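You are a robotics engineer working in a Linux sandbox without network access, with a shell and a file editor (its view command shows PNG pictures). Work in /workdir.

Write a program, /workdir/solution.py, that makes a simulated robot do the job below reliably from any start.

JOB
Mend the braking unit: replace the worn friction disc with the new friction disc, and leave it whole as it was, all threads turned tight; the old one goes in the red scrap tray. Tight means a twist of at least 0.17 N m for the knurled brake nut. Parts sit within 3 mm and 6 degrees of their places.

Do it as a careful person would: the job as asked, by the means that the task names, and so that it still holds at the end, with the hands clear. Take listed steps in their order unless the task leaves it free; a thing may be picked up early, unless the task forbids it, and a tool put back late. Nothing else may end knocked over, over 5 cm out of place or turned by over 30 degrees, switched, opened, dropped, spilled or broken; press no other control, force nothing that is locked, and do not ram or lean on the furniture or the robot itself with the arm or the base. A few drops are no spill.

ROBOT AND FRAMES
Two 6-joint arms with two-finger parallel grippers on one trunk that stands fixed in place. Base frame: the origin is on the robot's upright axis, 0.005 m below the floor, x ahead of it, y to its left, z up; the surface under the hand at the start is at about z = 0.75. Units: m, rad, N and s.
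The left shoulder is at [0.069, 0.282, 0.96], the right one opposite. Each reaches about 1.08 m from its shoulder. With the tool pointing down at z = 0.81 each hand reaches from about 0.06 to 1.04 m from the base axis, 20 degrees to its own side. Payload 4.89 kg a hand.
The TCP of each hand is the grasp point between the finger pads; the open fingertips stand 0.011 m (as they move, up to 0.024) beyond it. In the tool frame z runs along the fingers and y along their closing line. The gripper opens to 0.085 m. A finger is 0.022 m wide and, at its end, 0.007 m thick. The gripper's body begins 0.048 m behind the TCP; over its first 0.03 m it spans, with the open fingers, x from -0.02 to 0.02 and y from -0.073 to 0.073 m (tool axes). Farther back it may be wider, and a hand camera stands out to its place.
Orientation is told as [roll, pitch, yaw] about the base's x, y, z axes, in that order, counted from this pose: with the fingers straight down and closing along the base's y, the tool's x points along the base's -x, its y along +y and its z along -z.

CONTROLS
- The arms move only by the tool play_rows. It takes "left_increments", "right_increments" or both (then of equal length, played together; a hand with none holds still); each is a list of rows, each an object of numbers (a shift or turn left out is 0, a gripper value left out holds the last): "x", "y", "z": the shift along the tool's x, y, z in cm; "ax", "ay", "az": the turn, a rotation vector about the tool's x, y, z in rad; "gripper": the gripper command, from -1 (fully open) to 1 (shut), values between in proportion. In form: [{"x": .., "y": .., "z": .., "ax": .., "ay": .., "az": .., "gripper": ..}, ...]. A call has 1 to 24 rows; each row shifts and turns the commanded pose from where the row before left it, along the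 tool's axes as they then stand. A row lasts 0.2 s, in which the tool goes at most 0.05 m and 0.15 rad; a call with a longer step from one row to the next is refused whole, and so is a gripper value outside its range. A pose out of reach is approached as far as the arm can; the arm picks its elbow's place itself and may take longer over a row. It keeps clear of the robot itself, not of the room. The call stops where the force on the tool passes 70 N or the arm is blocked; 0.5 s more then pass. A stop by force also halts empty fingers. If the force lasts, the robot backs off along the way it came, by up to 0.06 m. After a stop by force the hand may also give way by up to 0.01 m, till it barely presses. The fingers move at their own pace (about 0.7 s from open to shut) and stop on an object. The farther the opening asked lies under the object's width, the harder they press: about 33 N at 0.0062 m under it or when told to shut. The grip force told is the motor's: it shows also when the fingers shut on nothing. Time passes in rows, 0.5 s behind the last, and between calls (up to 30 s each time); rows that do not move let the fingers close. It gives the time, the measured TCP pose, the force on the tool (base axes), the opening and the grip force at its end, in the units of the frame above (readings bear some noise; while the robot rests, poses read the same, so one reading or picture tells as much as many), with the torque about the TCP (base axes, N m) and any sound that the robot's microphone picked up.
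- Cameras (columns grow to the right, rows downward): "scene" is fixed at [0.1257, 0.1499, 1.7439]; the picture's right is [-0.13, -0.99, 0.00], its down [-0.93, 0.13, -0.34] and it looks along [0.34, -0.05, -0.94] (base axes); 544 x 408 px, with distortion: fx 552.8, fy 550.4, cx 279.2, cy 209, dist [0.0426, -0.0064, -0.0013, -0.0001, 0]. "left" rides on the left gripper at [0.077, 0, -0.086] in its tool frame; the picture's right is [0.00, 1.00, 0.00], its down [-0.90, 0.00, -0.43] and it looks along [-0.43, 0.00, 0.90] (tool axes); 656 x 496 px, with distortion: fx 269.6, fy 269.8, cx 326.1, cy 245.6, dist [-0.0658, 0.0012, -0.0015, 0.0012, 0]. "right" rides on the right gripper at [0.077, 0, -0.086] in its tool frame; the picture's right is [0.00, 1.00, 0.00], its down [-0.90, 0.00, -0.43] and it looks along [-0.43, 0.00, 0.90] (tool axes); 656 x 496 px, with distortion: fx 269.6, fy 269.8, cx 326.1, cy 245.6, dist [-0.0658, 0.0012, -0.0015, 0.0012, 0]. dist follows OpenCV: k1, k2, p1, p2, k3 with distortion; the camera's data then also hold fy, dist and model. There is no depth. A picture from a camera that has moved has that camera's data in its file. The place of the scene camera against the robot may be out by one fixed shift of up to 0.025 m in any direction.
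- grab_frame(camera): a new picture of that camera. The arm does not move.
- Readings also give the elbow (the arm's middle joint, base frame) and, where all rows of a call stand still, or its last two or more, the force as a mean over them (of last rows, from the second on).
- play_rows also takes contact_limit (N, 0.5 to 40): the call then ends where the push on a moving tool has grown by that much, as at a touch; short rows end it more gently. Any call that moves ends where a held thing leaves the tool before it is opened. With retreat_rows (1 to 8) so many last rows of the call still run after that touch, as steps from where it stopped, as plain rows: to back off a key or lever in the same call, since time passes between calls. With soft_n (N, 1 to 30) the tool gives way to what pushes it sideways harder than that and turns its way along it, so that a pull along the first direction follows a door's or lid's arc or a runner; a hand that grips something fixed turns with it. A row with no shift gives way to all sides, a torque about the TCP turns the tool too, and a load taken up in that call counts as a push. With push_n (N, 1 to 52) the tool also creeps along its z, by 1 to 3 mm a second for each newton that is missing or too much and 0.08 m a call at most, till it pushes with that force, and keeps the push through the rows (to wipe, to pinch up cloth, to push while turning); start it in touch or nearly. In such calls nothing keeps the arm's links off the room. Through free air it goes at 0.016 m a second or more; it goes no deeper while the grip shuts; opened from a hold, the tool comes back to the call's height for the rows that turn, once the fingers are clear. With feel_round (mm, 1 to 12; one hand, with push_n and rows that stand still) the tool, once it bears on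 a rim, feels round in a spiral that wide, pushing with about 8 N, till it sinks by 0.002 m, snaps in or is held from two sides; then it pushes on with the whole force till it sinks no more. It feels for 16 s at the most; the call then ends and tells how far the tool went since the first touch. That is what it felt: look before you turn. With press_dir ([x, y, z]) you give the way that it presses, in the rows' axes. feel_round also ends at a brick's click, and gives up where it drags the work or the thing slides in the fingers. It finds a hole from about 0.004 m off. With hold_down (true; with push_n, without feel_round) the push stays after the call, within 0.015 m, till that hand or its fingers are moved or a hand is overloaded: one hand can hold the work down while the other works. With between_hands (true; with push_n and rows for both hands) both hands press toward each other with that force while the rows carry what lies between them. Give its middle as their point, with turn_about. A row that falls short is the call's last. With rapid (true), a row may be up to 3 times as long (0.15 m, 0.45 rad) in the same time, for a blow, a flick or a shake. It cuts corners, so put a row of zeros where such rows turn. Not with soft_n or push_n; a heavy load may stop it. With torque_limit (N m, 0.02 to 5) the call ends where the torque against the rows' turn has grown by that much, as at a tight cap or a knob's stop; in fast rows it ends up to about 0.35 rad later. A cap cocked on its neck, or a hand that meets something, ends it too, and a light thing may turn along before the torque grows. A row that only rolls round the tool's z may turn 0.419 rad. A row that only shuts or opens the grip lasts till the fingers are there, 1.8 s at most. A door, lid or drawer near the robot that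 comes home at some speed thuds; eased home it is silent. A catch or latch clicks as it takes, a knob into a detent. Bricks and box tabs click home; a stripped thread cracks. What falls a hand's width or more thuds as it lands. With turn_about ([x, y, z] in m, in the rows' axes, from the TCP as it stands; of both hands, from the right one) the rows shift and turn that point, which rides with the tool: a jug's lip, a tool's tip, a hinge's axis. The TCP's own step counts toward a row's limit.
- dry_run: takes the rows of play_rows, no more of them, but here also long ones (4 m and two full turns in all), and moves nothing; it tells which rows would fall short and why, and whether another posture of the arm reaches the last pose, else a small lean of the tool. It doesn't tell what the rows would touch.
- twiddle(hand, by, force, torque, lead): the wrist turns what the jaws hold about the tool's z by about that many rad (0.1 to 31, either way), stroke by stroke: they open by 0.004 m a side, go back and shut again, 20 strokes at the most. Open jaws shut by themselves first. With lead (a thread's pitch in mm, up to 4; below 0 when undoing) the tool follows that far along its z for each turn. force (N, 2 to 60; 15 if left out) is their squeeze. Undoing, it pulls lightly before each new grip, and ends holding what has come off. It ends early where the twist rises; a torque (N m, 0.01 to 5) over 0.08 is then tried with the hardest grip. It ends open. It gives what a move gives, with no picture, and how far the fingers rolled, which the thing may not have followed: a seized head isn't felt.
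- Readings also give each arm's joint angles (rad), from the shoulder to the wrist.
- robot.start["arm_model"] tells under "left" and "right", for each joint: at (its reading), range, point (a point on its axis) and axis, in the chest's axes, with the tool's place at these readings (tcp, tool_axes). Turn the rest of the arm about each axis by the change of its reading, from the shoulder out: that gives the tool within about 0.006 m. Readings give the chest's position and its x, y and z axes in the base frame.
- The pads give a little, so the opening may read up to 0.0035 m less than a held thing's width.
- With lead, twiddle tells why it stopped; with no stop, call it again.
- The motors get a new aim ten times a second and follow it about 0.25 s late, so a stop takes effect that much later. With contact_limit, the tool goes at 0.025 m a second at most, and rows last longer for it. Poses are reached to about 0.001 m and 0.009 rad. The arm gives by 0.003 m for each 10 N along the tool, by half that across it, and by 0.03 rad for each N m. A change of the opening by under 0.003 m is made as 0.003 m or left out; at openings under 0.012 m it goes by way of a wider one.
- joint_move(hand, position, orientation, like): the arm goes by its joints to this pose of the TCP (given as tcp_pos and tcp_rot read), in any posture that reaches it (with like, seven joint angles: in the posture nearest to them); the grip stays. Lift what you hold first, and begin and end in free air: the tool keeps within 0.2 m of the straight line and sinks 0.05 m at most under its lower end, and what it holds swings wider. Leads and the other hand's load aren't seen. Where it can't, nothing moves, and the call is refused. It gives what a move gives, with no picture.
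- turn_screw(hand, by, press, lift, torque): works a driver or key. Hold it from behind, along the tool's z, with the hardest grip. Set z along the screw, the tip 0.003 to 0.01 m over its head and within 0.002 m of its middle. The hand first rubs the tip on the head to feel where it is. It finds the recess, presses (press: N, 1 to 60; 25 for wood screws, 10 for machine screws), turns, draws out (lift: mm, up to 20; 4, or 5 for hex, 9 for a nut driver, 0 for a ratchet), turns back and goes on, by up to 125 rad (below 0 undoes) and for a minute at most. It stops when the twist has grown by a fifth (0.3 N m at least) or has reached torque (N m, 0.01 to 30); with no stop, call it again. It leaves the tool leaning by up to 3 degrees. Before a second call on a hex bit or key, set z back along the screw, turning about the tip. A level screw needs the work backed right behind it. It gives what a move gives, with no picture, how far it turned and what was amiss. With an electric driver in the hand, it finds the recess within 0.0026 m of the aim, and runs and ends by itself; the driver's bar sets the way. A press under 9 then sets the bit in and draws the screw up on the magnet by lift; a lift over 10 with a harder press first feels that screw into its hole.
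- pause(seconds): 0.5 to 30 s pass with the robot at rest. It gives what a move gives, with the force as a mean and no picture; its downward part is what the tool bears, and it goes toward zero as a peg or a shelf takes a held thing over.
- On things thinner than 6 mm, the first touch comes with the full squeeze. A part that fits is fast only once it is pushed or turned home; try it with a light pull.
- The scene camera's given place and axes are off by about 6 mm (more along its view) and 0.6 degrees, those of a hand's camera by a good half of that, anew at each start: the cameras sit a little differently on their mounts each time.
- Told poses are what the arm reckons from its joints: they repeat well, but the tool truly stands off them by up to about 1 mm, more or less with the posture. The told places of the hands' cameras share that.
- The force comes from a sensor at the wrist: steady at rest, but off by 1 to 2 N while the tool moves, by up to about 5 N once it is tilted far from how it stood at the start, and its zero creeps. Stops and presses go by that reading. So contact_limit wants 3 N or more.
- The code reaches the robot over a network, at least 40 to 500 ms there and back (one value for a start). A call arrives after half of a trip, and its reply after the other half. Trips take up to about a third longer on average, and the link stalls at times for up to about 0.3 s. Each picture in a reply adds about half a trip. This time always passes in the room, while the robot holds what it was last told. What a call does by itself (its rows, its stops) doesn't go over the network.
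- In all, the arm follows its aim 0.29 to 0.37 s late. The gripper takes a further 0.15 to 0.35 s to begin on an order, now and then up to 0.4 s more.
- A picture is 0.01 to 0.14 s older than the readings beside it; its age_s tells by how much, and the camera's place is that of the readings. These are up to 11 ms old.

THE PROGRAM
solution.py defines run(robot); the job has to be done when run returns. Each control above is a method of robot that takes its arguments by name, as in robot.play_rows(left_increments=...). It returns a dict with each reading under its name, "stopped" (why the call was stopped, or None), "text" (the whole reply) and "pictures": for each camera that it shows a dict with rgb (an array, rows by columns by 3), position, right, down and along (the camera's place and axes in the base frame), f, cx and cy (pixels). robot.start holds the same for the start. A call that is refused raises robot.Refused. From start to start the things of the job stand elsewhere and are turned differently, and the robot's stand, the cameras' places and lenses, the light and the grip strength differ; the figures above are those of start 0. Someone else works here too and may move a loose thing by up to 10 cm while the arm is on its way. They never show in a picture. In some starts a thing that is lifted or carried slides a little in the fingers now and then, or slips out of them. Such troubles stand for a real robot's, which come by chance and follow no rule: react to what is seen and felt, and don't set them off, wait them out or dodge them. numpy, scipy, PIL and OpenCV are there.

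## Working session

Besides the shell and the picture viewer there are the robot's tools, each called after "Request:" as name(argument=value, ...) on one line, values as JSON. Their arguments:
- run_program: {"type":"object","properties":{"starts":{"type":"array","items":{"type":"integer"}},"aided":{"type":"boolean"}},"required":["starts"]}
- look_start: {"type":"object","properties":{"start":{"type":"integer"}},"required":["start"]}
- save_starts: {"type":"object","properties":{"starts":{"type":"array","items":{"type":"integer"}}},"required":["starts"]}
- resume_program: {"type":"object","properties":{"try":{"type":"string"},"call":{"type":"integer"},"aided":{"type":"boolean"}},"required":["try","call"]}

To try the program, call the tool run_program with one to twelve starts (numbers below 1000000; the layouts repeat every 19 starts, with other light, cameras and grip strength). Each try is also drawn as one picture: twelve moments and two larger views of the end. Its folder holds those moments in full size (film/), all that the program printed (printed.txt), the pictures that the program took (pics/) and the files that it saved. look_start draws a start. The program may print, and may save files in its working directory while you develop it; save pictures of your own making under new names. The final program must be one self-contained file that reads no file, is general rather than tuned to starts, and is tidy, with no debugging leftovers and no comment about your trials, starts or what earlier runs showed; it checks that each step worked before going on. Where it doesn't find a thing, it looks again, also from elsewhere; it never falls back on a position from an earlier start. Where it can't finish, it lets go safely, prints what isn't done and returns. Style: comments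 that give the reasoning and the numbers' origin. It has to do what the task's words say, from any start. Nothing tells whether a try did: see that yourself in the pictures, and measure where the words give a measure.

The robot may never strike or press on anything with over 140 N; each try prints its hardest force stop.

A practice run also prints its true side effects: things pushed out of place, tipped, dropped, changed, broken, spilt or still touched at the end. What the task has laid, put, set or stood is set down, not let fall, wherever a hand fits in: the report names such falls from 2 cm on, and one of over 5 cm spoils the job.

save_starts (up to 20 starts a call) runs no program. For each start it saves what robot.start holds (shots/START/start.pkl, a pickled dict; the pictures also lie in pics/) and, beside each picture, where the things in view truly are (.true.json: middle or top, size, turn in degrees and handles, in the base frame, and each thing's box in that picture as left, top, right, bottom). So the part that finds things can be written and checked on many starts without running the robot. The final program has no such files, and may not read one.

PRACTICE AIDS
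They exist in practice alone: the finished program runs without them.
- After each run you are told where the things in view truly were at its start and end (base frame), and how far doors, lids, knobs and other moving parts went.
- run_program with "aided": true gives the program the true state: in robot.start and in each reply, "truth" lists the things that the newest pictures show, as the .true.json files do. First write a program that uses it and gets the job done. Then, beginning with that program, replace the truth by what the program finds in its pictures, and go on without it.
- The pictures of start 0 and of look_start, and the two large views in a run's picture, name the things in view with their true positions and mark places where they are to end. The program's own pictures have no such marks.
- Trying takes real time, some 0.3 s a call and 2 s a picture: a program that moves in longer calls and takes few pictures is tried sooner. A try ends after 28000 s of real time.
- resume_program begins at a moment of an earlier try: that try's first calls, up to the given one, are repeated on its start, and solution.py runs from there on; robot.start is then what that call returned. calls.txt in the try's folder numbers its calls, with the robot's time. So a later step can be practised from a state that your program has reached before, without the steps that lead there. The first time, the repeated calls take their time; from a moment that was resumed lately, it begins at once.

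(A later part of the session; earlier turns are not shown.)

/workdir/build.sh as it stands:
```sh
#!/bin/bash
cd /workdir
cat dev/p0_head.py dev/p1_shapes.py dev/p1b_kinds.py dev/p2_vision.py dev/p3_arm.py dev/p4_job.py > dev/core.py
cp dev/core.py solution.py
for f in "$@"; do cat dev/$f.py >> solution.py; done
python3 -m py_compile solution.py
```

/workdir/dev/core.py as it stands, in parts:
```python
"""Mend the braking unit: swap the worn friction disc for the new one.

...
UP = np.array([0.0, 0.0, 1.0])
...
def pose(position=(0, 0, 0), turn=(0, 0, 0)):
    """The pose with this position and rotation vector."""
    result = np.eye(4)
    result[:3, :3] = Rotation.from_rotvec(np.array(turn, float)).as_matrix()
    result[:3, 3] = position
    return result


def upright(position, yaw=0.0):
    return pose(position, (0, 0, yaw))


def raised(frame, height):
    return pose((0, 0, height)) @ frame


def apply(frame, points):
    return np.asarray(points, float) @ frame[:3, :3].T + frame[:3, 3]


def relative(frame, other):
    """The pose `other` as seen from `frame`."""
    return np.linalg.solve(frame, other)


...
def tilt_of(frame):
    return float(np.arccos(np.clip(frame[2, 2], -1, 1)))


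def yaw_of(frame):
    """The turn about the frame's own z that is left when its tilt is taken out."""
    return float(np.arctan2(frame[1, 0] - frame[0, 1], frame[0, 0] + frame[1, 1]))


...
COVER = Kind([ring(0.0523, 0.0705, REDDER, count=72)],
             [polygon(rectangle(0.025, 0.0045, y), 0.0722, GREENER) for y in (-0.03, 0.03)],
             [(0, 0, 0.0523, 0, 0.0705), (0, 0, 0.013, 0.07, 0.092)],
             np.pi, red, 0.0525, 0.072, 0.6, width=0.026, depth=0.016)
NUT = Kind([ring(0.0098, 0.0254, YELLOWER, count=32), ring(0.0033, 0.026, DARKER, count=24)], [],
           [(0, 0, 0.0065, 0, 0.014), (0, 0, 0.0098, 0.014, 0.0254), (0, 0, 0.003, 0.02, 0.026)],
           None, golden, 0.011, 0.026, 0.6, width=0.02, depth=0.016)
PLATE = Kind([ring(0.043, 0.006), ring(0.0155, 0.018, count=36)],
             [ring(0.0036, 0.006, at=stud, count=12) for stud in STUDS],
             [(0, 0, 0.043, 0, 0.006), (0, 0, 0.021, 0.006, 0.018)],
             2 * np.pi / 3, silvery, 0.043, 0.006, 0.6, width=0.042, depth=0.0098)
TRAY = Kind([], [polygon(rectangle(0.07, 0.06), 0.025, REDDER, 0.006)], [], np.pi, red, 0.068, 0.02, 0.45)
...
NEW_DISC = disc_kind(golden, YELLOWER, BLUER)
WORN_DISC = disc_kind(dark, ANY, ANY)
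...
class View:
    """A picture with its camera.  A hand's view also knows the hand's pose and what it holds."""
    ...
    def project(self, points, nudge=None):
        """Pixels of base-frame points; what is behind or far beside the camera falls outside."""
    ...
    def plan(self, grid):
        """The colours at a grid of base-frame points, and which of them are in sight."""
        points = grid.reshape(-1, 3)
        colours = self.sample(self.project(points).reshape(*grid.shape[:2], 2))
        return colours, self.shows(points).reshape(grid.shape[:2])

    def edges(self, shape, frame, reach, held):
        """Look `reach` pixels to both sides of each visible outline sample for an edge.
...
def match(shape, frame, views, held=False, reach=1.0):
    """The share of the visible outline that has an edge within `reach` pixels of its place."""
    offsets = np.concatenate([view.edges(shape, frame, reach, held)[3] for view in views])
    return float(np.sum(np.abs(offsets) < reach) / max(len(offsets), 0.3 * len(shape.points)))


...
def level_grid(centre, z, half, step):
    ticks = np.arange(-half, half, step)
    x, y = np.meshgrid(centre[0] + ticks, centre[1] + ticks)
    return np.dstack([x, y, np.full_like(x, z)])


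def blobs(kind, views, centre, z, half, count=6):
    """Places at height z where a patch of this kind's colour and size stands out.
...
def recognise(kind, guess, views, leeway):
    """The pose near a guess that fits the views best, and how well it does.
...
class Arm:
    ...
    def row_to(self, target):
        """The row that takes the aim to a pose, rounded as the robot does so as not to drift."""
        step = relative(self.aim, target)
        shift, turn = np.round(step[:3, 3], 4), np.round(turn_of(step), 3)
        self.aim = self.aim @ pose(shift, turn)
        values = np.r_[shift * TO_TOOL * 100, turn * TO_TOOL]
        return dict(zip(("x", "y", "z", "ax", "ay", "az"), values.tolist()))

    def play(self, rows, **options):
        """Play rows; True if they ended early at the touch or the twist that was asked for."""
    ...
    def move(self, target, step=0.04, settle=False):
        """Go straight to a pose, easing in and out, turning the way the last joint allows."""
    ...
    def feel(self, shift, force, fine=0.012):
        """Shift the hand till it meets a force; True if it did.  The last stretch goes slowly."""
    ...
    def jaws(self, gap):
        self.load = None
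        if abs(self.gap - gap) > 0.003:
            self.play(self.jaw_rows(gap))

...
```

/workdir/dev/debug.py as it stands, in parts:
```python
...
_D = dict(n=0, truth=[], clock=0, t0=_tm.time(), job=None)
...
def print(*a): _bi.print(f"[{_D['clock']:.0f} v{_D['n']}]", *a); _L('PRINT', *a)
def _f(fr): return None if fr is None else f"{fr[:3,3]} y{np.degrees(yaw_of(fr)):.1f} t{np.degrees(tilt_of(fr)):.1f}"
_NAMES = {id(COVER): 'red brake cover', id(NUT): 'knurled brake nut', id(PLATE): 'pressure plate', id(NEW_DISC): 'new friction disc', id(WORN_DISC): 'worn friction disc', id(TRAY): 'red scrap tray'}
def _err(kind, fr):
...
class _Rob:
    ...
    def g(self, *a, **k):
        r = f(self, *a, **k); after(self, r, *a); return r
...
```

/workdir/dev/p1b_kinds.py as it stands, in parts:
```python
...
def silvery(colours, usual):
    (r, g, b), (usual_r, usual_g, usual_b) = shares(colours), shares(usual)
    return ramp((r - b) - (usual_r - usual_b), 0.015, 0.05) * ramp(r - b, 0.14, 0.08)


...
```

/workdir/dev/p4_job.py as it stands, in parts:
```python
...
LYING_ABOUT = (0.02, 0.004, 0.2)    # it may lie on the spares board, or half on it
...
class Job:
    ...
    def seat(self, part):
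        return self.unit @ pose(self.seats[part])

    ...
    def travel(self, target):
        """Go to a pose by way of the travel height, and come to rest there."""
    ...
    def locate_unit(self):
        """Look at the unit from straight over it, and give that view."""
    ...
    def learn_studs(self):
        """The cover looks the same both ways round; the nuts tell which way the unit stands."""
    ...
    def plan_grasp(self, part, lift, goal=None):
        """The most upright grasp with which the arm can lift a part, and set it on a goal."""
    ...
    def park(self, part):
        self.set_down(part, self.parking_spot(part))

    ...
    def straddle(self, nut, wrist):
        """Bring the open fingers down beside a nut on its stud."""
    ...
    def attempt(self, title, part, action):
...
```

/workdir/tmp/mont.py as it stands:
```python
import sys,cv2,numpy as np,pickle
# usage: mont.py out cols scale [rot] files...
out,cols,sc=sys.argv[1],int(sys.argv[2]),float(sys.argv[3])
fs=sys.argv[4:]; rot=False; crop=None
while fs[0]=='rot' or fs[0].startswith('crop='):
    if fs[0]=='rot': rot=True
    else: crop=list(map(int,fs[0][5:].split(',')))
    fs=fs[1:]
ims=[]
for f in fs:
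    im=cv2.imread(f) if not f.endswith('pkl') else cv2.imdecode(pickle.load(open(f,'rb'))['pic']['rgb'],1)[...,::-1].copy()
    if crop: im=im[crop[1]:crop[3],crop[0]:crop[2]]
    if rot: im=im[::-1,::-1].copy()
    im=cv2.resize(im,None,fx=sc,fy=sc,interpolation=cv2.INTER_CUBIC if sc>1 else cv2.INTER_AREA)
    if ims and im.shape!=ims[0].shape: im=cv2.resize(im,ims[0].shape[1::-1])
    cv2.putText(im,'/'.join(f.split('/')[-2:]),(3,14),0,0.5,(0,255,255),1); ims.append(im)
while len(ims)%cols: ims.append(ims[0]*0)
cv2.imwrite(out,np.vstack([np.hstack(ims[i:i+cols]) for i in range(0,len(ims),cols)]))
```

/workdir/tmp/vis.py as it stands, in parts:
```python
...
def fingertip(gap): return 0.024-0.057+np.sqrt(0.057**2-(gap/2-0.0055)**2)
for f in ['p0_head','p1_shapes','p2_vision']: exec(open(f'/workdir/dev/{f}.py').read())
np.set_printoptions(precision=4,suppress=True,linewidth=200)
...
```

```bash
cd /workdir; cat > tmp/lg.sh <<'E'
#!/bin/bash
# lg.sh run t0 t1
awk -F'[][]' -v a=$2 -v b=$3 '$2>=a && $2<=b' /workdir/runs/$1/log.txt | grep -v '\. held' | sed -e "s/play_rows {'left_increments': /rows{/" -e 's/   \. //' -e 's/the commanded pose.*//' -e 's/(left hand)//' | cut -c1-${4:-230}
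E
chmod +x tmp/lg.sh; grep -h -E 'grip slid True|left the tool|heard' runs/012_*/log.txt | cut -c1-200; echo; for s in 6 11 18; do tmp/lg.sh 012_start$s 42 57; echo; done; grep '\. held' runs/012_start4/log.txt | head -8
```

```text
[87]    . play_rows {'left_increments': 12, 'contact_limit': 20} [0.3991, 0.3053, 0.9653] [0.004, 0.0, 0.061] F [-0.1, 0.0, -2.2] Tz 0.01 gap 0.0256 38.4 q6 0.005 ['heard: pop']
[56]    . play_rows {'left_increments': 12, 'contact_limit': 20} [0.6713, 0.085, 0.9541] [0.005, 0.002, -0.274] F [0.2, 0.3, -1.2] Tz 0.0 gap 0.0256 33.8 q6 0.035 ['heard: pop']
[52]    . play_rows {'left_increments': 12, 'contact_limit': 20} [0.6333, 0.1847, 0.9712] [-0.003, 0.0, -0.257] F [-0.1, 0.3, -1.9] Tz 0.0 gap 0.0255 41.7 q6 -0.087 ['heard: pop']
[54]    . play_rows {'left_increments': 12, 'contact_limit': 20} [0.886, 0.1621, 0.8927] [0.004, -0.005, -0.258] F [0.5, -0.1, -0.5] Tz 0.0 gap 0.0255 43.0 q6 -0.112 ['heard: pop', "stopped in row 3 (
[54]    . play_rows {'left_increments': 12, 'contact_limit': 20} [0.7311, 0.1409, 0.9584] [0.002, 0.002, -0.096] F [-0.1, 0.3, -1.6] Tz -0.03 gap 0.0256 45.0 q6 0.113 ['heard: pop']
[50]    . play_rows {'left_increments': 12, 'contact_limit': 20} [0.4403, 0.1067, 0.9676] [0.0, 0.002, -0.527] F [0.2, 0.4, -1.3] Tz 0.0 gap 0.0259 41.0 q6 -0.113 ['heard: pop']
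[664] grip slid True [-0.003  -0.0001 -0.0351] y-0.1 t11.1 q 0.73 ERR [-1.   0.9 -2.6] yaw 0.0 truetilt 11
[50]    . play_rows {'left_increments': 12, 'contact_limit': 20} [0.4701, 0.0396, 0.9588] [0.002, 0.002, -0.492] F [-0.3, -0.1, -1.6] Tz 0.0 gap 0.0257 34.4 q6 0.014 ['heard: pop']
[56]    . play_rows {'left_increments': 12, 'contact_limit': 20} [0.4694, 0.1094, 0.9662] [-0.003, 0.003, -0.335] F [0.3, 0.3, -1.2] Tz -0.02 gap 0.0255 40.2 q6 0.049 ['heard: pop']
[51]    . play_rows {'left_increments': 12, 'contact_limit': 20} [0.898, 0.1718, 0.9629] [0.003, -0.002, -0.246] F [0.4, -0.2, -1.3] Tz -0.01 gap 0.026 39.6 q6 -0.11 ['heard: pop']
[53]    . play_rows {'left_increments': 12, 'contact_limit': 20} [0.7184, 0.0791, 0.9679] [0.007, 0.004, -0.429] F [0.1, -0.5, -1.5] Tz 0.03 gap 0.0257 43.8 q6 -0.131 ['heard: pop']

[42] rows{1} [0.7345, 0.148, 0.9156] [-0.002, 0.002, -0.194] F [0.2, -0.1, -0.2] Tz -0.01 gap 0.0703 0.0 q6 0.003 
[44] rows{3} [0.7344, 0.1479, 0.9156] [0.007, 0.0, -0.203] F [0.5, -0.2, -0.2] Tz -0.01 gap 0.0703 0.1 q6 -0.002 
[44]   view v008 ['take_off', 'locate_unit']
[44] unit True [0.7351 0.1481 0.7415] y22.2 t0.0 q 0.21 ERR [0.1 0.1 0.5] yaw 0.2 truetilt 0
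[44] seated cover True ERR [0.1 0.1 0.5] yaw 0.2 truetilt 0
[46] rows{1} [0.7344, 0.1479, 0.9156] [0.007, 0.0, -0.203] F [0.3, -0.3, -0.4] Tz -0.01 gap 0.0403 0.0 q6 -0.002 
[48] rows{4} [0.7353, 0.1477, 0.9117] [0.0, 0.001, -0.133] F [0.3, -0.1, 0.0] Tz 0.0 gap 0.0403 0.0 q6 0.065 
[50] rows{6, 'contact_limit': 8} [0.7355, 0.1475, 0.8837] [0.0, 0.001, -0.133] F [0.7, -0.4, 0.1] Tz 0.01 gap 0.0399 0.0 q6 0.065 
[52] rows{1} [0.7355, 0.148, 0.8839] [0.0, 0.001, -0.131] F [0.4, -0.3, 0.5] Tz 0.07 gap 0.0257 44.6 q6 0.066 
[52] closed cover [-0.0003 -0.     -0.0994] y29.7 t0.1
[53] rows{12, 'contact_limit': 20} [0.7355, 0.148, 0.8838] [0.0, 0.001, -0.133] F [-1.1, -0.8, 0.2] Tz -0.02 gap 0.0257 44.9 q6 0.065 ["stopped in row 3 : the force on the tool changed by as much as was asked; 
[55] rows{1} [0.7354, 0.1479, 0.8849] [0.0, 0.001, -0.133] F [0.4, 0.1, -0.4] Tz 0.01 gap 0.0409 0.1 q6 0.065 
[55] PRINT take the cover off: the cover catches on something
[56] rows{1} [0.7354, 0.1479, 0.8849] [0.0, 0.001, -0.133] F [0.3, 0.2, -0.4] Tz 0.0 gap 0.0528 0.0 q6 0.065 

[42] rows{1} [0.6724, 0.1308, 0.9096] [0.0, 0.0, -0.241] F [-0.8, 0.7, -0.8] Tz 0.0 gap 0.04 0.0 q6 0.002 
[44] rows{5} [0.6722, 0.1309, 0.9059] [0.0, 0.0, -0.33] F [-0.1, 0.2, 0.4] Tz 0.01 gap 0.04 0.0 q6 -0.089 
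[46] rows{6, 'contact_limit': 8} [0.6725, 0.1312, 0.8777] [0.0, 0.0, -0.33] F [-0.6, -0.8, 0.4] Tz 0.01 gap 0.04 0.1 q6 -0.089 
[47] rows{1} [0.6725, 0.1311, 0.8778] [-0.002, 0.0, -0.332] F [-1.0, -1.3, 0.6] Tz -0.05 gap 0.0257 45.1 q6 -0.091 
[47] closed cover [ 0.0002  0.     -0.0992] y59.8 t0.0
[49] rows{12, 'contact_limit': 20} [0.6724, 0.1311, 0.8778] [-0.002, -0.001, -0.33] F [-2.0, -0.6, -1.6] Tz -0.01 gap 0.0257 44.1 q6 -0.089 ["stopped in row 3 : the force on the tool changed by as much as was asked; 
[50] rows{1} [0.6725, 0.1311, 0.8778] [-0.002, -0.001, -0.33] F [-0.4, -0.2, -0.8] Tz 0.01 gap 0.0409 0.1 q6 -0.089 
[50] PRINT take the cover off: the cover catches on something
[51] rows{1} [0.6725, 0.1311, 0.8778] [-0.002, -0.002, -0.339] F [-0.5, -0.1, -0.7] Tz 0.02 gap 0.0524 0.0 q6 -0.098 
[53] rows{3} [0.6723, 0.131, 0.882] [-0.002, -0.002, -0.339] F [-0.4, -0.5, 0.0] Tz 0.0 gap 0.0527 0.1 q6 -0.098 
[54] rows{1} [0.6723, 0.1309, 0.882] [0.007, -0.002, -0.339] F [-0.5, 0.0, -0.3] Tz 0.0 gap 0.0707 0.1 q6 -0.094 
[56] rows{5} [0.6724, 0.1309, 0.882] [0.001, -0.002, -0.243] F [-1.0, 0.0, 0.0] Tz -0.01 gap 0.0707 0.0 q6 -0.002 
[56]   view v009 ['take_off', 'locate_unit']
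[56] unit False [0.6725 0.1306 0.7356] y40.8 t0.0 q 0.21 ERR [-0.5  0.6  0.6] yaw -0.2 truetilt 0

[42] rows{2} [0.885, 0.1624, 0.9213] [-0.002, 0.004, -0.145] F [-0.3, 0.1, -1.1] Tz -0.01 gap 0.0 34.6 q6 0.002 
[42] calibrated [ 0.0003 -0.0018 -0.0096] [ 0.001   0.0042 -0.007 ] table 0.7471 ERR [0.8 0.4 1.1] yaw 0.3 truetilt 0
[42] === done find the unit real 40
[44] rows{1} [0.885, 0.1624, 0.9213] [-0.002, 0.006, -0.145] F [0.0, 0.1, -0.8] Tz -0.01 gap 0.0703 0.0 q6 0.002 
[45] rows{3} [0.885, 0.1624, 0.9205] [-0.002, 0.006, -0.145] F [-0.1, -0.1, -0.2] Tz 0.0 gap 0.0703 0.1 q6 0.002 
[45]   view v008 ['take_off', 'locate_unit']
[45] unit True [0.8857 0.1623 0.7471] y60.3 t0.0 q 0.2 ERR [0.7 0.3 1.1] yaw 0.3 truetilt 0
[45] seated cover True ERR [0.7 0.3 1.1] yaw 0.3 truetilt 0
[47] rows{1} [0.885, 0.1624, 0.9206] [-0.002, 0.006, -0.145] F [0.1, -0.1, -0.3] Tz 0.0 gap 0.0403 0.0 q6 0.002 
[49] rows{5} [0.8861, 0.1624, 0.9182] [0.004, -0.001, -0.258] F [-0.3, 0.2, 0.1] Tz 0.01 gap 0.0403 0.0 q6 -0.11 
[51] rows{6, 'contact_limit': 8} [0.886, 0.1622, 0.8899] [0.004, -0.001, -0.258] F [0.1, 0.2, 0.4] Tz 0.01 gap 0.0403 0.0 q6 -0.11 
[52] rows{1} [0.886, 0.1622, 0.89] [0.003, -0.002, -0.256] F [0.3, 0.2, 0.9] Tz 0.09 gap 0.0255 42.8 q6 -0.108 
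[52] closed cover [-0.0005 -0.     -0.0999] y75.0 t0.1
[54] rows{12, 'contact_limit': 20} [0.886, 0.1621, 0.8927] [0.004, -0.005, -0.258] F [0.5, -0.1, -0.5] Tz 0.0 gap 0.0255 43.0 q6 -0.112 ['heard: pop', "stopped in row 3 : the force on the tool changed by as much as was asked; 
[55] rows{1} [0.8864, 0.1625, 0.8908] [0.004, -0.004, -0.258] F [0.1, -1.0, -0.3] Tz 0.0 gap 0.0395 0.0 q6 -0.112 
[55] PRINT take the cover off: the cover catches on something
[57] rows{1} [0.8864, 0.1625, 0.8908] [0.004, -0.004, -0.258] F [0.1, -1.0, -0.3] Tz -0.01 gap 0.0515 0.1 q6 -0.112 

[50]    . held ERR [ 0.5 -0.4  0.1] yaw 0.5 truetilt 0
[51]    . held ERR [ 0.6 -0.4  1. ] yaw 0.5 truetilt 0
[53]    . held ERR [-0.2 -0.3  0.5] yaw 0.3 truetilt 0
[55]    . held ERR [-0.1 -0.4  0.3] yaw 0.4 truetilt 0
[56]    . held ERR [-0.1 -0.5  0.5] yaw 0.5 truetilt 0
[59]    . held ERR [-0.7 -0.7  0.5] yaw 0.5 truetilt 0
[137]    . held ERR [ 0.2 -0.2  0.8] yaw -0.0 truetilt 0
[138]    . held ERR [ 0.1 -0.2  1.3] yaw -0.0 truetilt 0
```

```bash
cd /workdir && grep -h 'heard' runs/011_*/log.txt | cut -c1-200; cat > tmp/slides.py <<'E'
import sys,re,numpy as np
for f in sys.argv[1:]:
    last=None; step=''
    L=open(f).read().split('\n')
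    for i,l in enumerate(L):
        if '=== done' in l: step=l.split('done')[1][:28]; last=None
        if 'closed' in l: last=None
        m=re.search(r'held ERR \[(.*?)\] yaw (\S+) truetilt (\S+)',l)
        if m:
            e=np.array(m[1].split(),float); y=float(m[2])
            if last is not None and (np.abs(e[2]-last[0][2])>1.7 or abs(np.hypot(*e[:2])-np.hypot(*last[0][:2]))>1.7 or abs(y-last[1])>2):
                print(f.split('/')[1],'after',step,'|',l[:6],last[0],last[1],'->',e,y,'tilt',m[3],'|',re.sub(r"play_rows {'left_increments': ",'',L[i-1][9:130]))
            last=(e,y)
E
python3 tmp/slides.py runs/012_*/log.txt
```

```text
[51]    . play_rows {'left_increments': 12, 'contact_limit': 20} [0.4534, 0.141, 0.9657] [0.0, 0.004, -0.438] F [-0.2, 0.1, -1.1] Tz 0.0 gap 0.0256 32.7 q6 -0.103 ['heard: pop']
[58]    . play_rows {'left_increments': 12, 'contact_limit': 20} [0.4009, 0.3569, 0.9598] [0.0, 0.004, 0.092] F [-0.7, 0.4, -1.3] Tz 0.0 gap 0.0259 32.5 q6 -0.12 ['heard: pop']
[152]    . play_rows {'left_increments': 8} [0.4989, 0.2657, 0.905] [0.0, -0.004, -0.024] F [-0.7, 0.3, -0.1] Tz 0.0 gap 0.0 26.5 q6 0.021 ['heard: thud', 'stopped in row 7 (left hand): the held thing
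[50]    . play_rows {'left_increments': 12, 'contact_limit': 20} [0.6655, 0.0917, 0.9711] [-0.002, 0.004, -0.424] F [0.9, 0.4, -1.5] Tz -0.01 gap 0.0255 37.5 q6 -0.124 ['heard: pop']
012_start3 after  take the pressure plate off | [431]  [-1.1  0.6  0.4] 0.2 -> [-0.3  0.7 -0.1] -4.9 tilt 0 | . 15} [0.6169, -0.1875, 0.902] [0.002, -0.007, -0.555] F [0.0, 0.8, -1.6] Tz 0.0 gap 0.0284
012_start4 after  fit and tighten nut 1 real  | [666]  [-1.   1.2 -0.2] -0.0 -> [-0.9  0.9 -2.8] -0.0 tilt 11 | . 3} [0.4677, 0.1322, 0.9076] [0.003, 0.0, 2.452] F [0.6, -0.1, -0.8] Tz -0.03 gap 0.0196 4
```

```bash
cd /workdir && tmp/lg.sh 012_start10 985 1001; echo; tmp/lg.sh 012_start3 355 375;  echo; tmp/lg.sh 012_start5 452 505 | grep -E 'contact|seated'
```

```text
[986] rows{3} [0.4004, 0.3044, 0.9608] [0.0, 0.0, 0.063] F [-0.1, -0.2, -2.5] Tz 0.01 gap 0.0256 39.2 q6 0.007 
[992] rows{24, 'contact_limit': 5} [0.3999, 0.3051, 0.8929] [0.002, 0.0, 0.061] F [-0.7, -0.2, -0.3] Tz 0.01 gap 0.0256 39.0 q6 0.007 ["stopped in row 24 : the force on the tool changed by as much as was asked; 
[994] rows{1} [0.3999, 0.3051, 0.8929] [0.002, 0.0, 0.063] F [-0.4, -0.6, -0.5] Tz 0.01 gap 0.0396 0.1 q6 0.007 
[996] rows{6} [0.4001, 0.3049, 0.929] [0.002, 0.0, 0.063] F [-0.9, -0.4, -1.2] Tz -0.01 gap 0.0396 0.1 q6 0.007 
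[997] rows{1} [0.4001, 0.3049, 0.929] [0.002, 0.0, 0.063] F [-1.0, -0.3, -1.3] Tz -0.01 gap 0.0708 0.2 q6 0.007 
[999] rows{3} [0.3987, 0.3054, 0.9227] [0.001, 0.0, 0.054] F [-0.9, -0.4, -0.7] Tz 0.02 gap 0.0708 0.2 q6 -0.003 
[999]   view v076 ['attempt', 'install']
[999] seated cover True ERR [ 0.2  0.1 -1.3] yaw -0.4 truetilt 0
[999] === done fit the cover real 1283
[1001] rows{5} [0.3989, 0.3054, 1.0488] [0.001, 0.0, 0.054] F [-0.6, -0.9, -1.2] Tz -0.01 gap 0.0708 0.1 q6 -0.003 
[1001] === done take the hand away real 1284
[1001] PRINT Done: the new disc is in, the nuts are tight, the cover is on, the worn disc is in the tray.

[355] rows{7} [0.7308, 0.1399, 0.8873] [0.002, -0.002, -0.21] F [0.5, 0.1, -0.9] Tz 0.0 gap 0.07 0.0 q6 0.002 
[355]   view v017 ['take_off', 'locate_unit']
[355] unit True [0.731  0.1415 0.7418] y-110.8 t0.0 q 0.8 ERR [-1.   0.5 -0.2] yaw 0.2 truetilt 0
[355] seated pressure plate True ERR [-1.   0.5 -0.2] yaw 0.2 truetilt 0
[357] rows{1} [0.7308, 0.1403, 0.8874] [0.002, -0.002, -0.21] F [0.5, 0.0, -0.7] Tz 0.0 gap 0.056 0.0 q6 0.0 
[359] rows{5} [0.731, 0.1417, 0.8685] [0.001, 0.004, -0.103] F [0.7, -0.6, -0.6] Tz -0.01 gap 0.056 0.0 q6 0.105 
[362] rows{5, 'contact_limit': 8} [0.731, 0.1415, 0.85] [0.007, 0.003, -0.103] F [-0.2, -2.1, 0.5] Tz 0.0 gap 0.056 0.0 q6 0.108 ["stopped in row 5 : the force on the tool changed by as much as was asked; 
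[362] PRINT take the pressure plate off: the fingers met something beside the pressure plate
[363] rows{1} [0.731, 0.1417, 0.8504] [-0.002, 0.004, -0.103] F [-0.1, -0.5, -0.4] Tz 0.0 gap 0.068 0.0 q6 0.105 
[365] rows{6} [0.7311, 0.1411, 0.8886] [-0.002, 0.004, -0.103] F [0.3, -0.2, -1.1] Tz -0.01 gap 0.068 0.0 q6 0.105 
[367] rows{5} [0.7314, 0.1418, 0.8871] [-0.002, -0.006, -0.206] F [-0.2, -0.3, -0.8] Tz -0.01 gap 0.068 0.0 q6 0.002 
[367]   view v018 ['take_off', 'locate_unit']
[367] unit True [0.7312 0.1412 0.7418] y-110.9 t0.0 q 0.8 ERR [-0.8  0.2 -0.2] yaw 0.1 truetilt 0
[367] seated pressure plate True ERR [-0.8  0.2 -0.2] yaw 0.1 truetilt 0
[369] rows{1} [0.7314, 0.1418, 0.8871] [-0.002, -0.006, -0.206] F [-0.2, 0.0, -0.8] Tz -0.01 gap 0.056 0.1 q6 0.002 
[371] rows{5} [0.7307, 0.1411, 0.8687] [0.007, 0.003, -0.108] F [0.4, -0.3, -0.8] Tz 0.01 gap 0.056 0.0 q6 0.103 
[373] rows{5, 'contact_limit': 8} [0.7315, 0.1408, 0.8498] [0.012, 0.003, -0.107] F [-0.4, -0.7, 6.3] Tz 0.02 gap 0.0564 0.9 q6 0.105 
[375] rows{1} [0.7314, 0.1411, 0.8478] [0.007, 0.005, -0.106] F [0.1, 0.3, 2.4] Tz 0.06 gap 0.0405 44.6 q6 0.105 
[375] closed pressure plate [-0.0001 -0.     -0.031 ] y-104.8 t0.3

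[452] rows{21, 'contact_limit': 5} [0.4697, 0.0394, 0.8416] [0.003, 0.004, -0.755] F [1.4, 0.4, 0.4] Tz 0.02 gap 0.0285 33.8 q6 -0.248 ["stopped in row 21 : the force on the tool changed by as much as was asked; 
[459] seated new disc True ERR [-0.4  0.   0.2] yaw -0.1 truetilt 0
[460] seated pressure plate False ERR [  19.6 -324.2   75.2] yaw -41.2 truetilt 0
[477] rows{5, 'contact_limit': 8} [0.5042, 0.4343, 0.7711] [-0.003, -0.006, 0.216] F [0.8, 0.2, 0.6] Tz 0.01 gap 0.0562 0.0 q6 -0.124 
[481] rows{5, 'contact_limit': 20} [0.5042, 0.435, 0.7915] [-0.003, -0.006, 0.216] F [0.5, 0.6, -3.0] Tz 0.0 gap 0.0421 33.5 q6 -0.124 
[493] rows{16, 'contact_limit': 5} [0.4695, 0.0403, 0.8462] [-0.003, -0.005, -0.491] F [0.7, 0.3, -2.3] Tz 0.02 gap 0.0421 34.2 q6 0.012 ["stopped in row 16 : the force on the tool changed by as much as was asked; 
[499] seated pressure plate True ERR [-0.4  0.1  0.2] yaw -0.1 truetilt 0
```

```bash
cd /workdir && cat > tmp/off.py <<'E'
import sys,pickle,cv2,numpy as np,glob
sys.path.insert(0,'/workdir/dev')
from core import *
import core
np.set_printoptions(precision=4,suppress=True,linewidth=200)
KINDS={'red brake cover':COVER,'knurled brake nut':NUT,'pressure plate':PLATE,'new friction disc':NEW_DISC,'worn friction disc':WORN_DISC,'red scrap tray':TRAY}
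def load(run,n):
    d=pickle.load(open(f'/workdir/runs/{run}/v{n:03d}.pkl','rb')); pic=dict(d['pic']); pic['rgb']=cv2.imdecode(pic['rgb'],1)
    v=View(pic); v.camera,v.hand,v.gap=d['camera'],d['hand'],d['gap']; v.rgb=pic['rgb']; v.d=d
    if d['load']: v.load=KINDS[d['load'][0]].shape, v.hand@d['load'][1]
    return v
def true_frames(v,name):
    k=KINDS[name]; h=0.025 if k is TRAY else k.height
    return [upright(np.array(t['centre'])-h/2*UP,np.radians(t['yaw'])) for t in v.d['truth'] or [] if t['name']==name and 'centre' in t]
def draw(v,items,path=None,around=None,half=70,sc=4):
    im=cv2.resize(v.rgb[...,::-1],None,fx=sc,fy=sc,interpolation=cv2.INTER_CUBIC)
    for shape,fr,*held in items:
        idx,px,n,off=v.edges(shape,fr,1.0,bool(held))
        p=px-np.where(np.isfinite(off),off,0)[:,None]*n
        for q,o in zip(p,off): cv2.circle(im,tuple(np.round((q+0.5)*sc-0.5).astype(int).tolist()),1,(0,255,0) if abs(o)<1 else (255,0,255),-1)
    if around is not None:
        c=np.clip(v.project(np.array([around]))[0],half,np.array(v.rgb.shape[1::-1])-half).astype(int); im=im[(c[1]-half)*sc:(c[1]+half)*sc,(c[0]-half)*sc:(c[0]+half)*sc]
    if path: cv2.imwrite(path,im)
    return im
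def f2(fr): return f"{fr[:3,3]} y{np.degrees(yaw_of(fr)):.1f} t{np.degrees(tilt_of(fr)):.1f}"
E
for s in 3 7; do grep -E 'inspect|survey' runs/012_start$s/log.txt | awk -F'[][]' '$2>=490 && $2<=545' | cut -c1-150; done; grep -E 'inspect|survey' runs/012_start13/log.txt | awk -F'[][]' '$2>=415 && $2<=446' | cut -c1-150;  tmp/lg.sh 012_start8 436 456
```

```text
[508]   view v042 ['locate', 'inspect']
[508] inspect pressure plate None 
[511]   view v043 ['locate', 'survey']
[514]   view v044 ['locate', 'survey']
[516]   view v045 ['locate', 'survey']
[516] survey pressure plate []
[520]   view v046 ['locate', 'survey']
[523]   view v047 ['locate', 'survey']
[525]   view v048 ['locate', 'survey']
[525] survey pressure plate []
[532]   view v049 ['locate', 'survey']
[534]   view v050 ['locate', 'survey']
[537]   view v051 ['locate', 'survey']
[537] survey pressure plate []
[524]   view v041 ['locate', 'inspect']
[524] inspect pressure plate None 
[527]   view v042 ['locate', 'survey']
[530]   view v043 ['locate', 'survey']
[533]   view v044 ['locate', 'survey']
[533] survey pressure plate ['[0.3227 0.1848 0.7462] y-121.7 t1.5']
[537]   view v045 ['locate', 'inspect']
[537] inspect pressure plate None 
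[541]   view v046 ['locate', 'survey']
[544]   view v047 ['locate', 'survey']
[416]   view v027 ['locate', 'inspect']
[419]   view v028 ['locate', 'inspect']
[419] inspect scrap tray [ 0.6312 -0.1341  0.7364] y45.2 t0.6 ERR [ 0.1 -0.  -1.1] yaw 0.2 truetilt 0
[421]   view v029 ['locate', 'inspect']
[423]   view v030 ['locate', 'inspect']
[423] inspect worn disc [ 0.6316 -0.1342  0.7408] y-153.2 t0.2 ERR [ 0.6 -0.2 -0.2] yaw -1.2 truetilt 0
[430]   view v032 ['locate', 'survey']
[432]   view v033 ['locate', 'survey']
[435]   view v034 ['locate', 'survey']
[435] survey new disc []
[440]   view v035 ['locate', 'survey']
[442]   view v036 ['locate', 'survey']
[445]   view v037 ['locate', 'survey']
[445] survey new disc []
[438] rows{8} [0.8831, 0.2801, 1.0681] [0.007, 0.0, -0.007] F [-0.1, 0.4, 0.6] Tz 0.0 gap 0.0704 0.0 q6 0.002 
[438]   view v033 ['locate', 'survey']
[440] rows{7} [0.8641, 0.4094, 1.0661] [-0.001, 0.0, 0.155] F [-0.1, -0.1, 0.7] Tz 0.0 gap 0.0704 0.0 q6 0.0 
[440]   view v034 ['locate', 'survey']
[442] rows{7} [0.8436, 0.5377, 1.0672] [-0.003, 0.0, 0.321] F [0.3, 0.0, -0.7] Tz 0.02 gap 0.0704 0.0 q6 0.002 
[442]   view v035 ['locate', 'survey']
[442] survey new disc ['[1.1091 0.232  0.7532] y-3.5 t0.4']
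[446] rows{11} [0.9372, 0.2414, 0.9216] [0.002, 0.003, -0.047] F [0.2, 0.1, 0.6] Tz 0.02 gap 0.0704 0.0 q6 0.003 
[446]   view v036 ['locate', 'inspect']
[448] rows{4} [0.944, 0.2404, 0.8984] [0.0, 0.004, -0.054] F [0.3, 0.3, 0.5] Tz 0.04 gap 0.0704 0.1 q6 -0.003 
[448]   view v037 ['locate', 'inspect']
[448] inspect new disc [1.1095 0.2322 0.7522] y-3.5 t0.5 ERR [ 1.4  0.3 -2.8] yaw -1.5 truetilt 0
[450] rows{1} [0.944, 0.2405, 0.8985] [0.002, 0.004, -0.054] F [0.3, 0.1, 0.3] Tz 0.05 gap 0.0424 0.0 q6 -0.003 
[452] rows{8} [1.0986, 0.2372, 0.8935] [-0.005, -0.776, -0.32] F [0.4, 1.7, 0.8] Tz -0.15 gap 0.0424 0.0 q6 -0.236 
[454] rows{6} [1.0994, 0.2364, 0.8094] [-0.003, -0.778, -0.319] F [0.7, 1.6, 0.3] Tz -0.12 gap 0.0424 0.1 q6 -0.236 
[454]   view v038 ['fetch', 'pick']
[454] PRINT fit the new disc: the new disc has been moved
[456] rows{1} [1.0994, 0.2364, 0.8094] [-0.003, -0.778, -0.319] F [0.5, 1.7, 0.1] Tz -0.13 gap 0.0544 0.1 q6 -0.236 
```

```bash
cd /workdir && python3 tmp/mont.py tmp/m.png 2 1 runs/012_start3/v042.pkl runs/012_start7/v041.pkl runs/012_start13/v033.pkl runs/012_start8/v038.pkl
```

```text
(no output)
```

View /workdir/tmp/m.png

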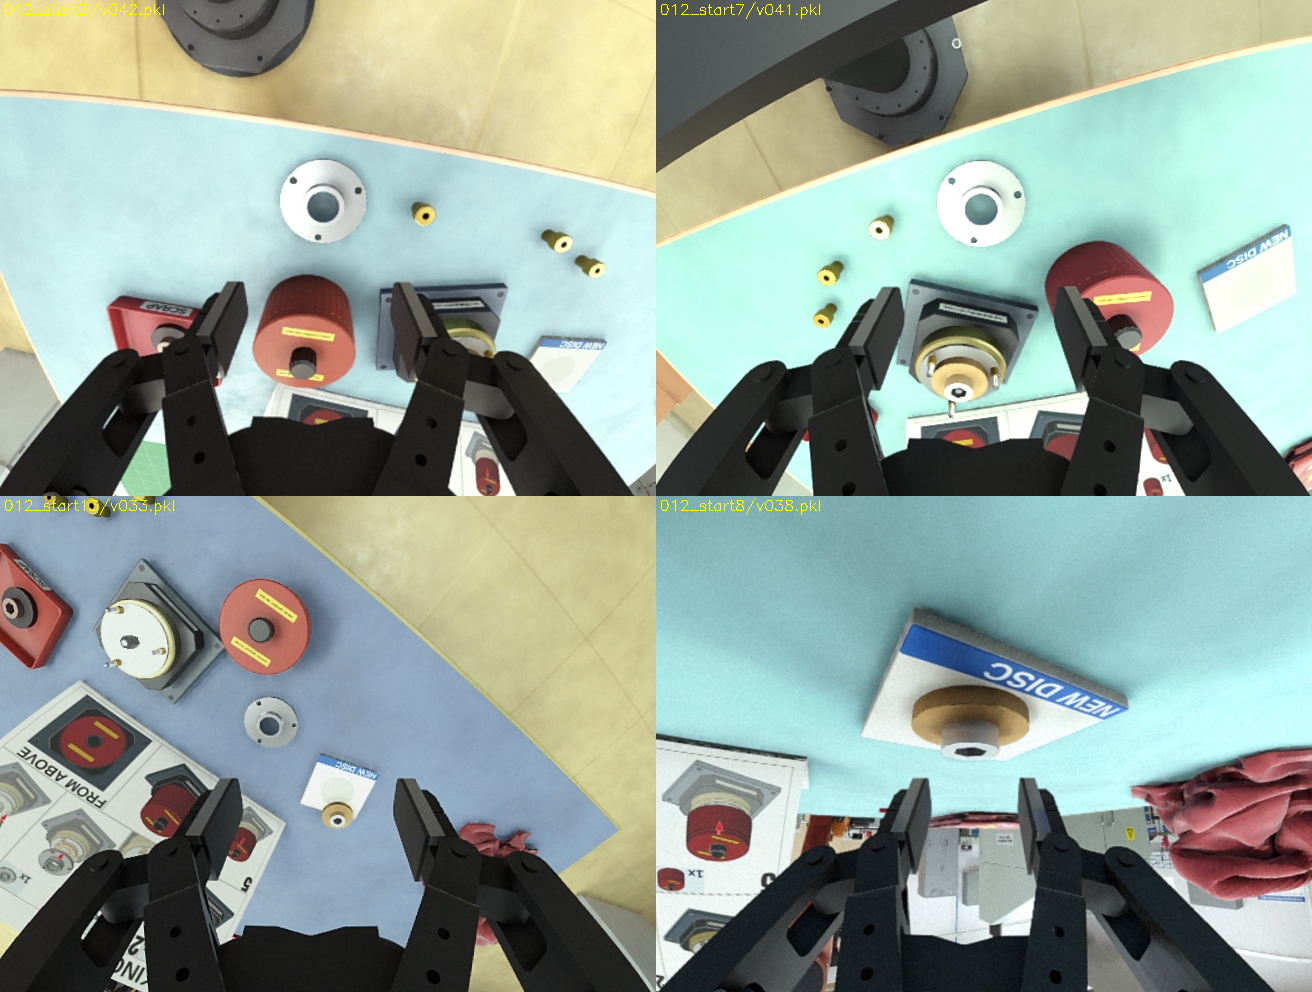

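```bash
cd /workdir && cat > tmp/t2.py <<'E'
exec(open('/workdir/tmp/off.py').read())
ims=[]
for run,n in (('012_start3',42),('012_start7',41)):
    v=load(run,n); tf=true_frames(v,'pressure plate')[0]; g=v.d['frames']['pressure plate']
    print(run,'true',f2(tf),'guess',f2(g),match(PLATE.shape,tf,[v]),match(PLATE.shape,g,[v]))
    for p in blobs(PLATE,[v],g[:3,3],g[2,3]+PLATE.face,0.2):
        fr,q=recognise(PLATE,upright(p-PLATE.face*UP,yaw_of(g)),[v],LYING_ABOUT); print('  ',p,f2(fr),round(q,2))
    fr,q=recognise(PLATE,g,[v],LYING_ABOUT); print('  from guess',f2(fr),q)
    grid=level_grid(g[:3,3],g[2,3]+0.006,0.2,0.001); c,s=v.plan(grid); u=np.median(c[s],axis=0); print(u,c[200,170])
    ims.append(np.hstack([(c*s[...,None])[...,::-1],np.dstack([silvery(c,u)*255]*3)]))
cv2.imwrite('tmp/m.png',np.vstack(ims))
E
python3 tmp/t2.py
```

```text
012_start3 true [0.524 0.074 0.742] y-122.0 t0.0 guess [0.5233 0.0736 0.7418] y-122.1 t0.0 1.0 0.85
   [0.4373 0.1586 0.7478] [0.4415 0.1557 0.7451] y-163.6 t7.0 0.11
   [0.5243 0.2606 0.7478] [0.5115 0.2691 0.7419] y-163.7 t5.8 0.11
   [0.4763 0.1976 0.7478] [0.4766 0.2044 0.7418] y-171.3 t8.9 0.13
   [0.4253 0.2096 0.7478] [0.4257 0.2015 0.742 ] y-168.6 t2.6 0.09
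  from guess [0.5242 0.074  0.7403] y-122.2 t0.5 1.0
[195.2068 214.258  199.0228] [254.1567 254.8294 254.3893]
012_start7 true [0.322 0.186 0.75 ] y-121.0 t0.0 guess [0.3211 0.1864 0.7495] y-121.1 t0.0 0.8083333333333333 0.75
   [0.2141 0.2534 0.7555] [0.2096 0.2558 0.7516] y-174.0 t12.8 0.19
   [0.2231 0.3044 0.7555] [0.2176 0.3036 0.7493] y-154.1 t6.2 0.11
   [0.2081 0.0584 0.7555] [0.2095 0.051  0.7495] y-69.0 t17.1 0.23
   [0.2381 0.3854 0.7555] [0.2438 0.3895 0.7497] y-154.3 t3.9 0.09
   [ 0.1991 -0.0046  0.7555] [ 0.1986 -0.0026  0.7499] y-77.3 t6.4 0.12
  from guess [0.322  0.1852 0.7478] y-121.3 t1.3 1.0
[175.0714 196.0782 165.474 ] [253.6046 253.8842 254.1685][ WARN:0@1.043] global loadsave.cpp:1063 imwrite_ Unsupported depth image for selected encoder is fallbacked to CV_8U.
```

```bash
cd /workdir && cat > tmp/t3.py <<'E'
exec(open('/workdir/tmp/off.py').read())
ims=[]
for run,ns in (('011_start0',(17,18,19,20)),('011_start1',(12,13,14,15))):
  for n in ns:
    v=load(run,n); c=[0.417,0.036,0.76] if run[-1]=='0' else [0.553,0.291,0.752]
    ims.append(draw(v,[],around=c,half=40,sc=4))
for run,n in (('012_start4',63),('012_start4',64),('012_start4',65),('012_start5',52)):
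    v=load(run,n); ims.append(draw(v,[],around=apply(v.hand,(0,0,-0.03)),half=80,sc=2))
cv2.imwrite('tmp/m.png',np.vstack([np.hstack(ims[i:i+4]) for i in range(0,len(ims),4)]))
E
python3 tmp/t3.py; awk -F'[][]' '$2>=618 && $2<=668' runs/012_start4/log.txt | grep -v play_rows | cut -c1-170
```

```text
[618]   view v051 ['install_nut', 'locate_unit']
[618] unit True [0.4409 0.1065 0.7515] y-165.4 t0.0 q 0.67 ERR [-0.1 -0.5  0.5] yaw 0.6 truetilt 0
[618] rise nut 1 -0.46
[618] PRINT nut 1 is down and holds 0.22 N m
[618] === done fit and tighten nut 1 real 751
[619]   view v052 ['install_nut', 'locate_unit']
[619] unit True [0.4411 0.1066 0.7515] y-165.4 t0.0 q 0.7 ERR [ 0.1 -0.4  0.5] yaw 0.6 truetilt 0
[619] rise nut 2 None
[622]   view v053 ['locate', 'inspect']
[626]   view v054 ['locate', 'inspect']
[628]   view v055 ['locate', 'inspect']
[631]   view v056 ['locate', 'inspect']
[633]   view v057 ['locate', 'inspect']
[633] inspect nut 2 None 
[637]   view v058 ['locate', 'survey']
[639]   view v059 ['locate', 'survey']
[641]   view v060 ['locate', 'survey']
[641] survey nut 2 ['[0.303  0.0132 0.7488] y-41.7 t8.2']
[644]   view v061 ['locate', 'inspect']
[646]   view v062 ['locate', 'inspect']
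[646] inspect nut 2 [0.3053 0.0155 0.7519] y-41.8 t10.9 ERR [ 1.2 -1.2  0.7] yaw -0.0 truetilt 0
[650]   view v063 ['fetch', 'pick']
[654] closed nut 2 [ 0.0001 -0.     -0.033 ] y-0.1 t0.1
[655]    . held ERR [ 2.  -1.4  0.5] yaw -0.0 truetilt 2
[657]    . held ERR [ 1.7 -1.7  0.5] yaw -0.0 truetilt 2
[660]    . held ERR [ 1.8 -0.9  0.1] yaw -0.0 truetilt 11
[662]    . held ERR [-1.4  1.1 -0.5] yaw -0.0 truetilt 11
[664]    . held ERR [-1.   1.2 -0.2] yaw -0.0 truetilt 11
[664]   view v064 ['start_thread', 'lower_on']
[664] grip slid True [-0.003  -0.0001 -0.0351] y-0.1 t11.1 q 0.73 ERR [-1.   0.9 -2.6] yaw 0.0 truetilt 11
[664] PRINT fit and tighten nut 2: nut 2 has slid in the fingers
[664] spot nut 2 [0.3731 0.2586 0.7515]
[666]    . held ERR [-0.9  0.9 -2.8] yaw -0.0 truetilt 11
[668]    . held ERR [-1.1  0.7 -2.6] yaw 0.0 truetilt 0
```

View /workdir/tmp/m.png

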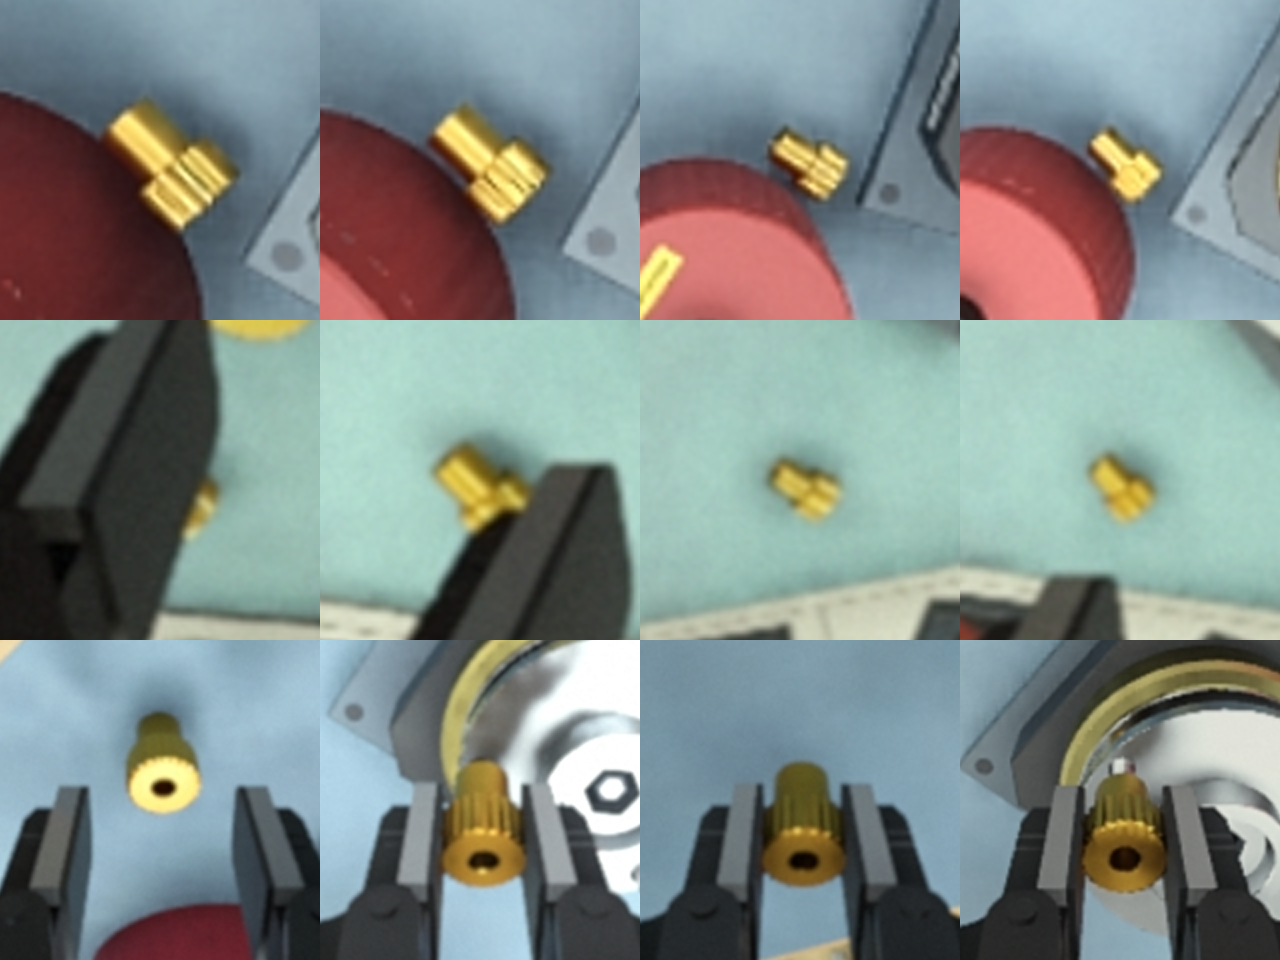

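```bash
cd /workdir && cat > dev/x1.py <<'E'
def run(robot):
    R=_Rob(robot); last={}
    class Spy:
        start=R.start; Refused=R.Refused; grab_frame=R.grab_frame
        def play_rows(s,**k):
            last['d']=R.play_rows(**k); return last['d']
    j=_D['job']=Job(Spy()); a=j.arm
    j.attempt('c',None,j.clear_the_way); j.attempt('c',None,j.calibrate)
    a.jaws(0.07); j.locate_unit(); g=j.plan_grasp(j.cover,0.07); a.jaws(0.04); j.travel(raised(g,0.03)); a.move(g,0.01,True); a.jaws(0)
    z0=a.hand[2,3]
    def st():
        d=last['d']; T={t['name']:t for t in d['truth'] if 'centre' in t}
        return f"{(a.hand[2,3]-z0)*1e3:.1f}:{d['left_ft_force'][2]:.0f}N"+''.join('<'+l[7:]+'>' for l in d['text'].split('\n') if l.startswith('heard'))
    def tr():
        return {t['name']:t['centre'] for t in last['d']['truth'] if t['name'] in('braking unit','red brake cover')}
    def ramp_(dz,n,stop):
        out=[]
        for i in range(n):
            a.play([a.row_to(raised(a.aim,dz))]); out.append(st())
            if stop(last['d']): break
        print(' '.join(out),tr())
    ramp_(0.001,22,lambda d:'pop' in d['text'])
    a.move(raised(a.aim,0.008),0.01)
    a.feel(-0.03*UP,5,fine=0.02); print('touch',st())
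    ramp_(-0.001,22,lambda d:d['left_ft_force'][2]>50)
    ramp_(0.002,22,lambda d:'pop' in d['text'])
    a.load=COVER,relative(g,j.cover.frame); j.fitted.discard(j.cover); a.feel(0.06*UP,20); j.park(j.cover); j.learn_studs()
    a.jaws(0.052); j.travel(j.seat(j.nuts[0])@pose((0,0,0.08))@upright((0,0,0),yaw_of(a.aim)-yaw_of(j.unit)))
    j.straddle(j.nuts[0],0); a.jaws(0); z0=a.hand[2,3]
    ramp_(0.001,12,lambda d:a.hand[2,3]-z0>0.003)
    a.jaws(0.04)
E
./build.sh debug x1
```

```text
(no output)
```

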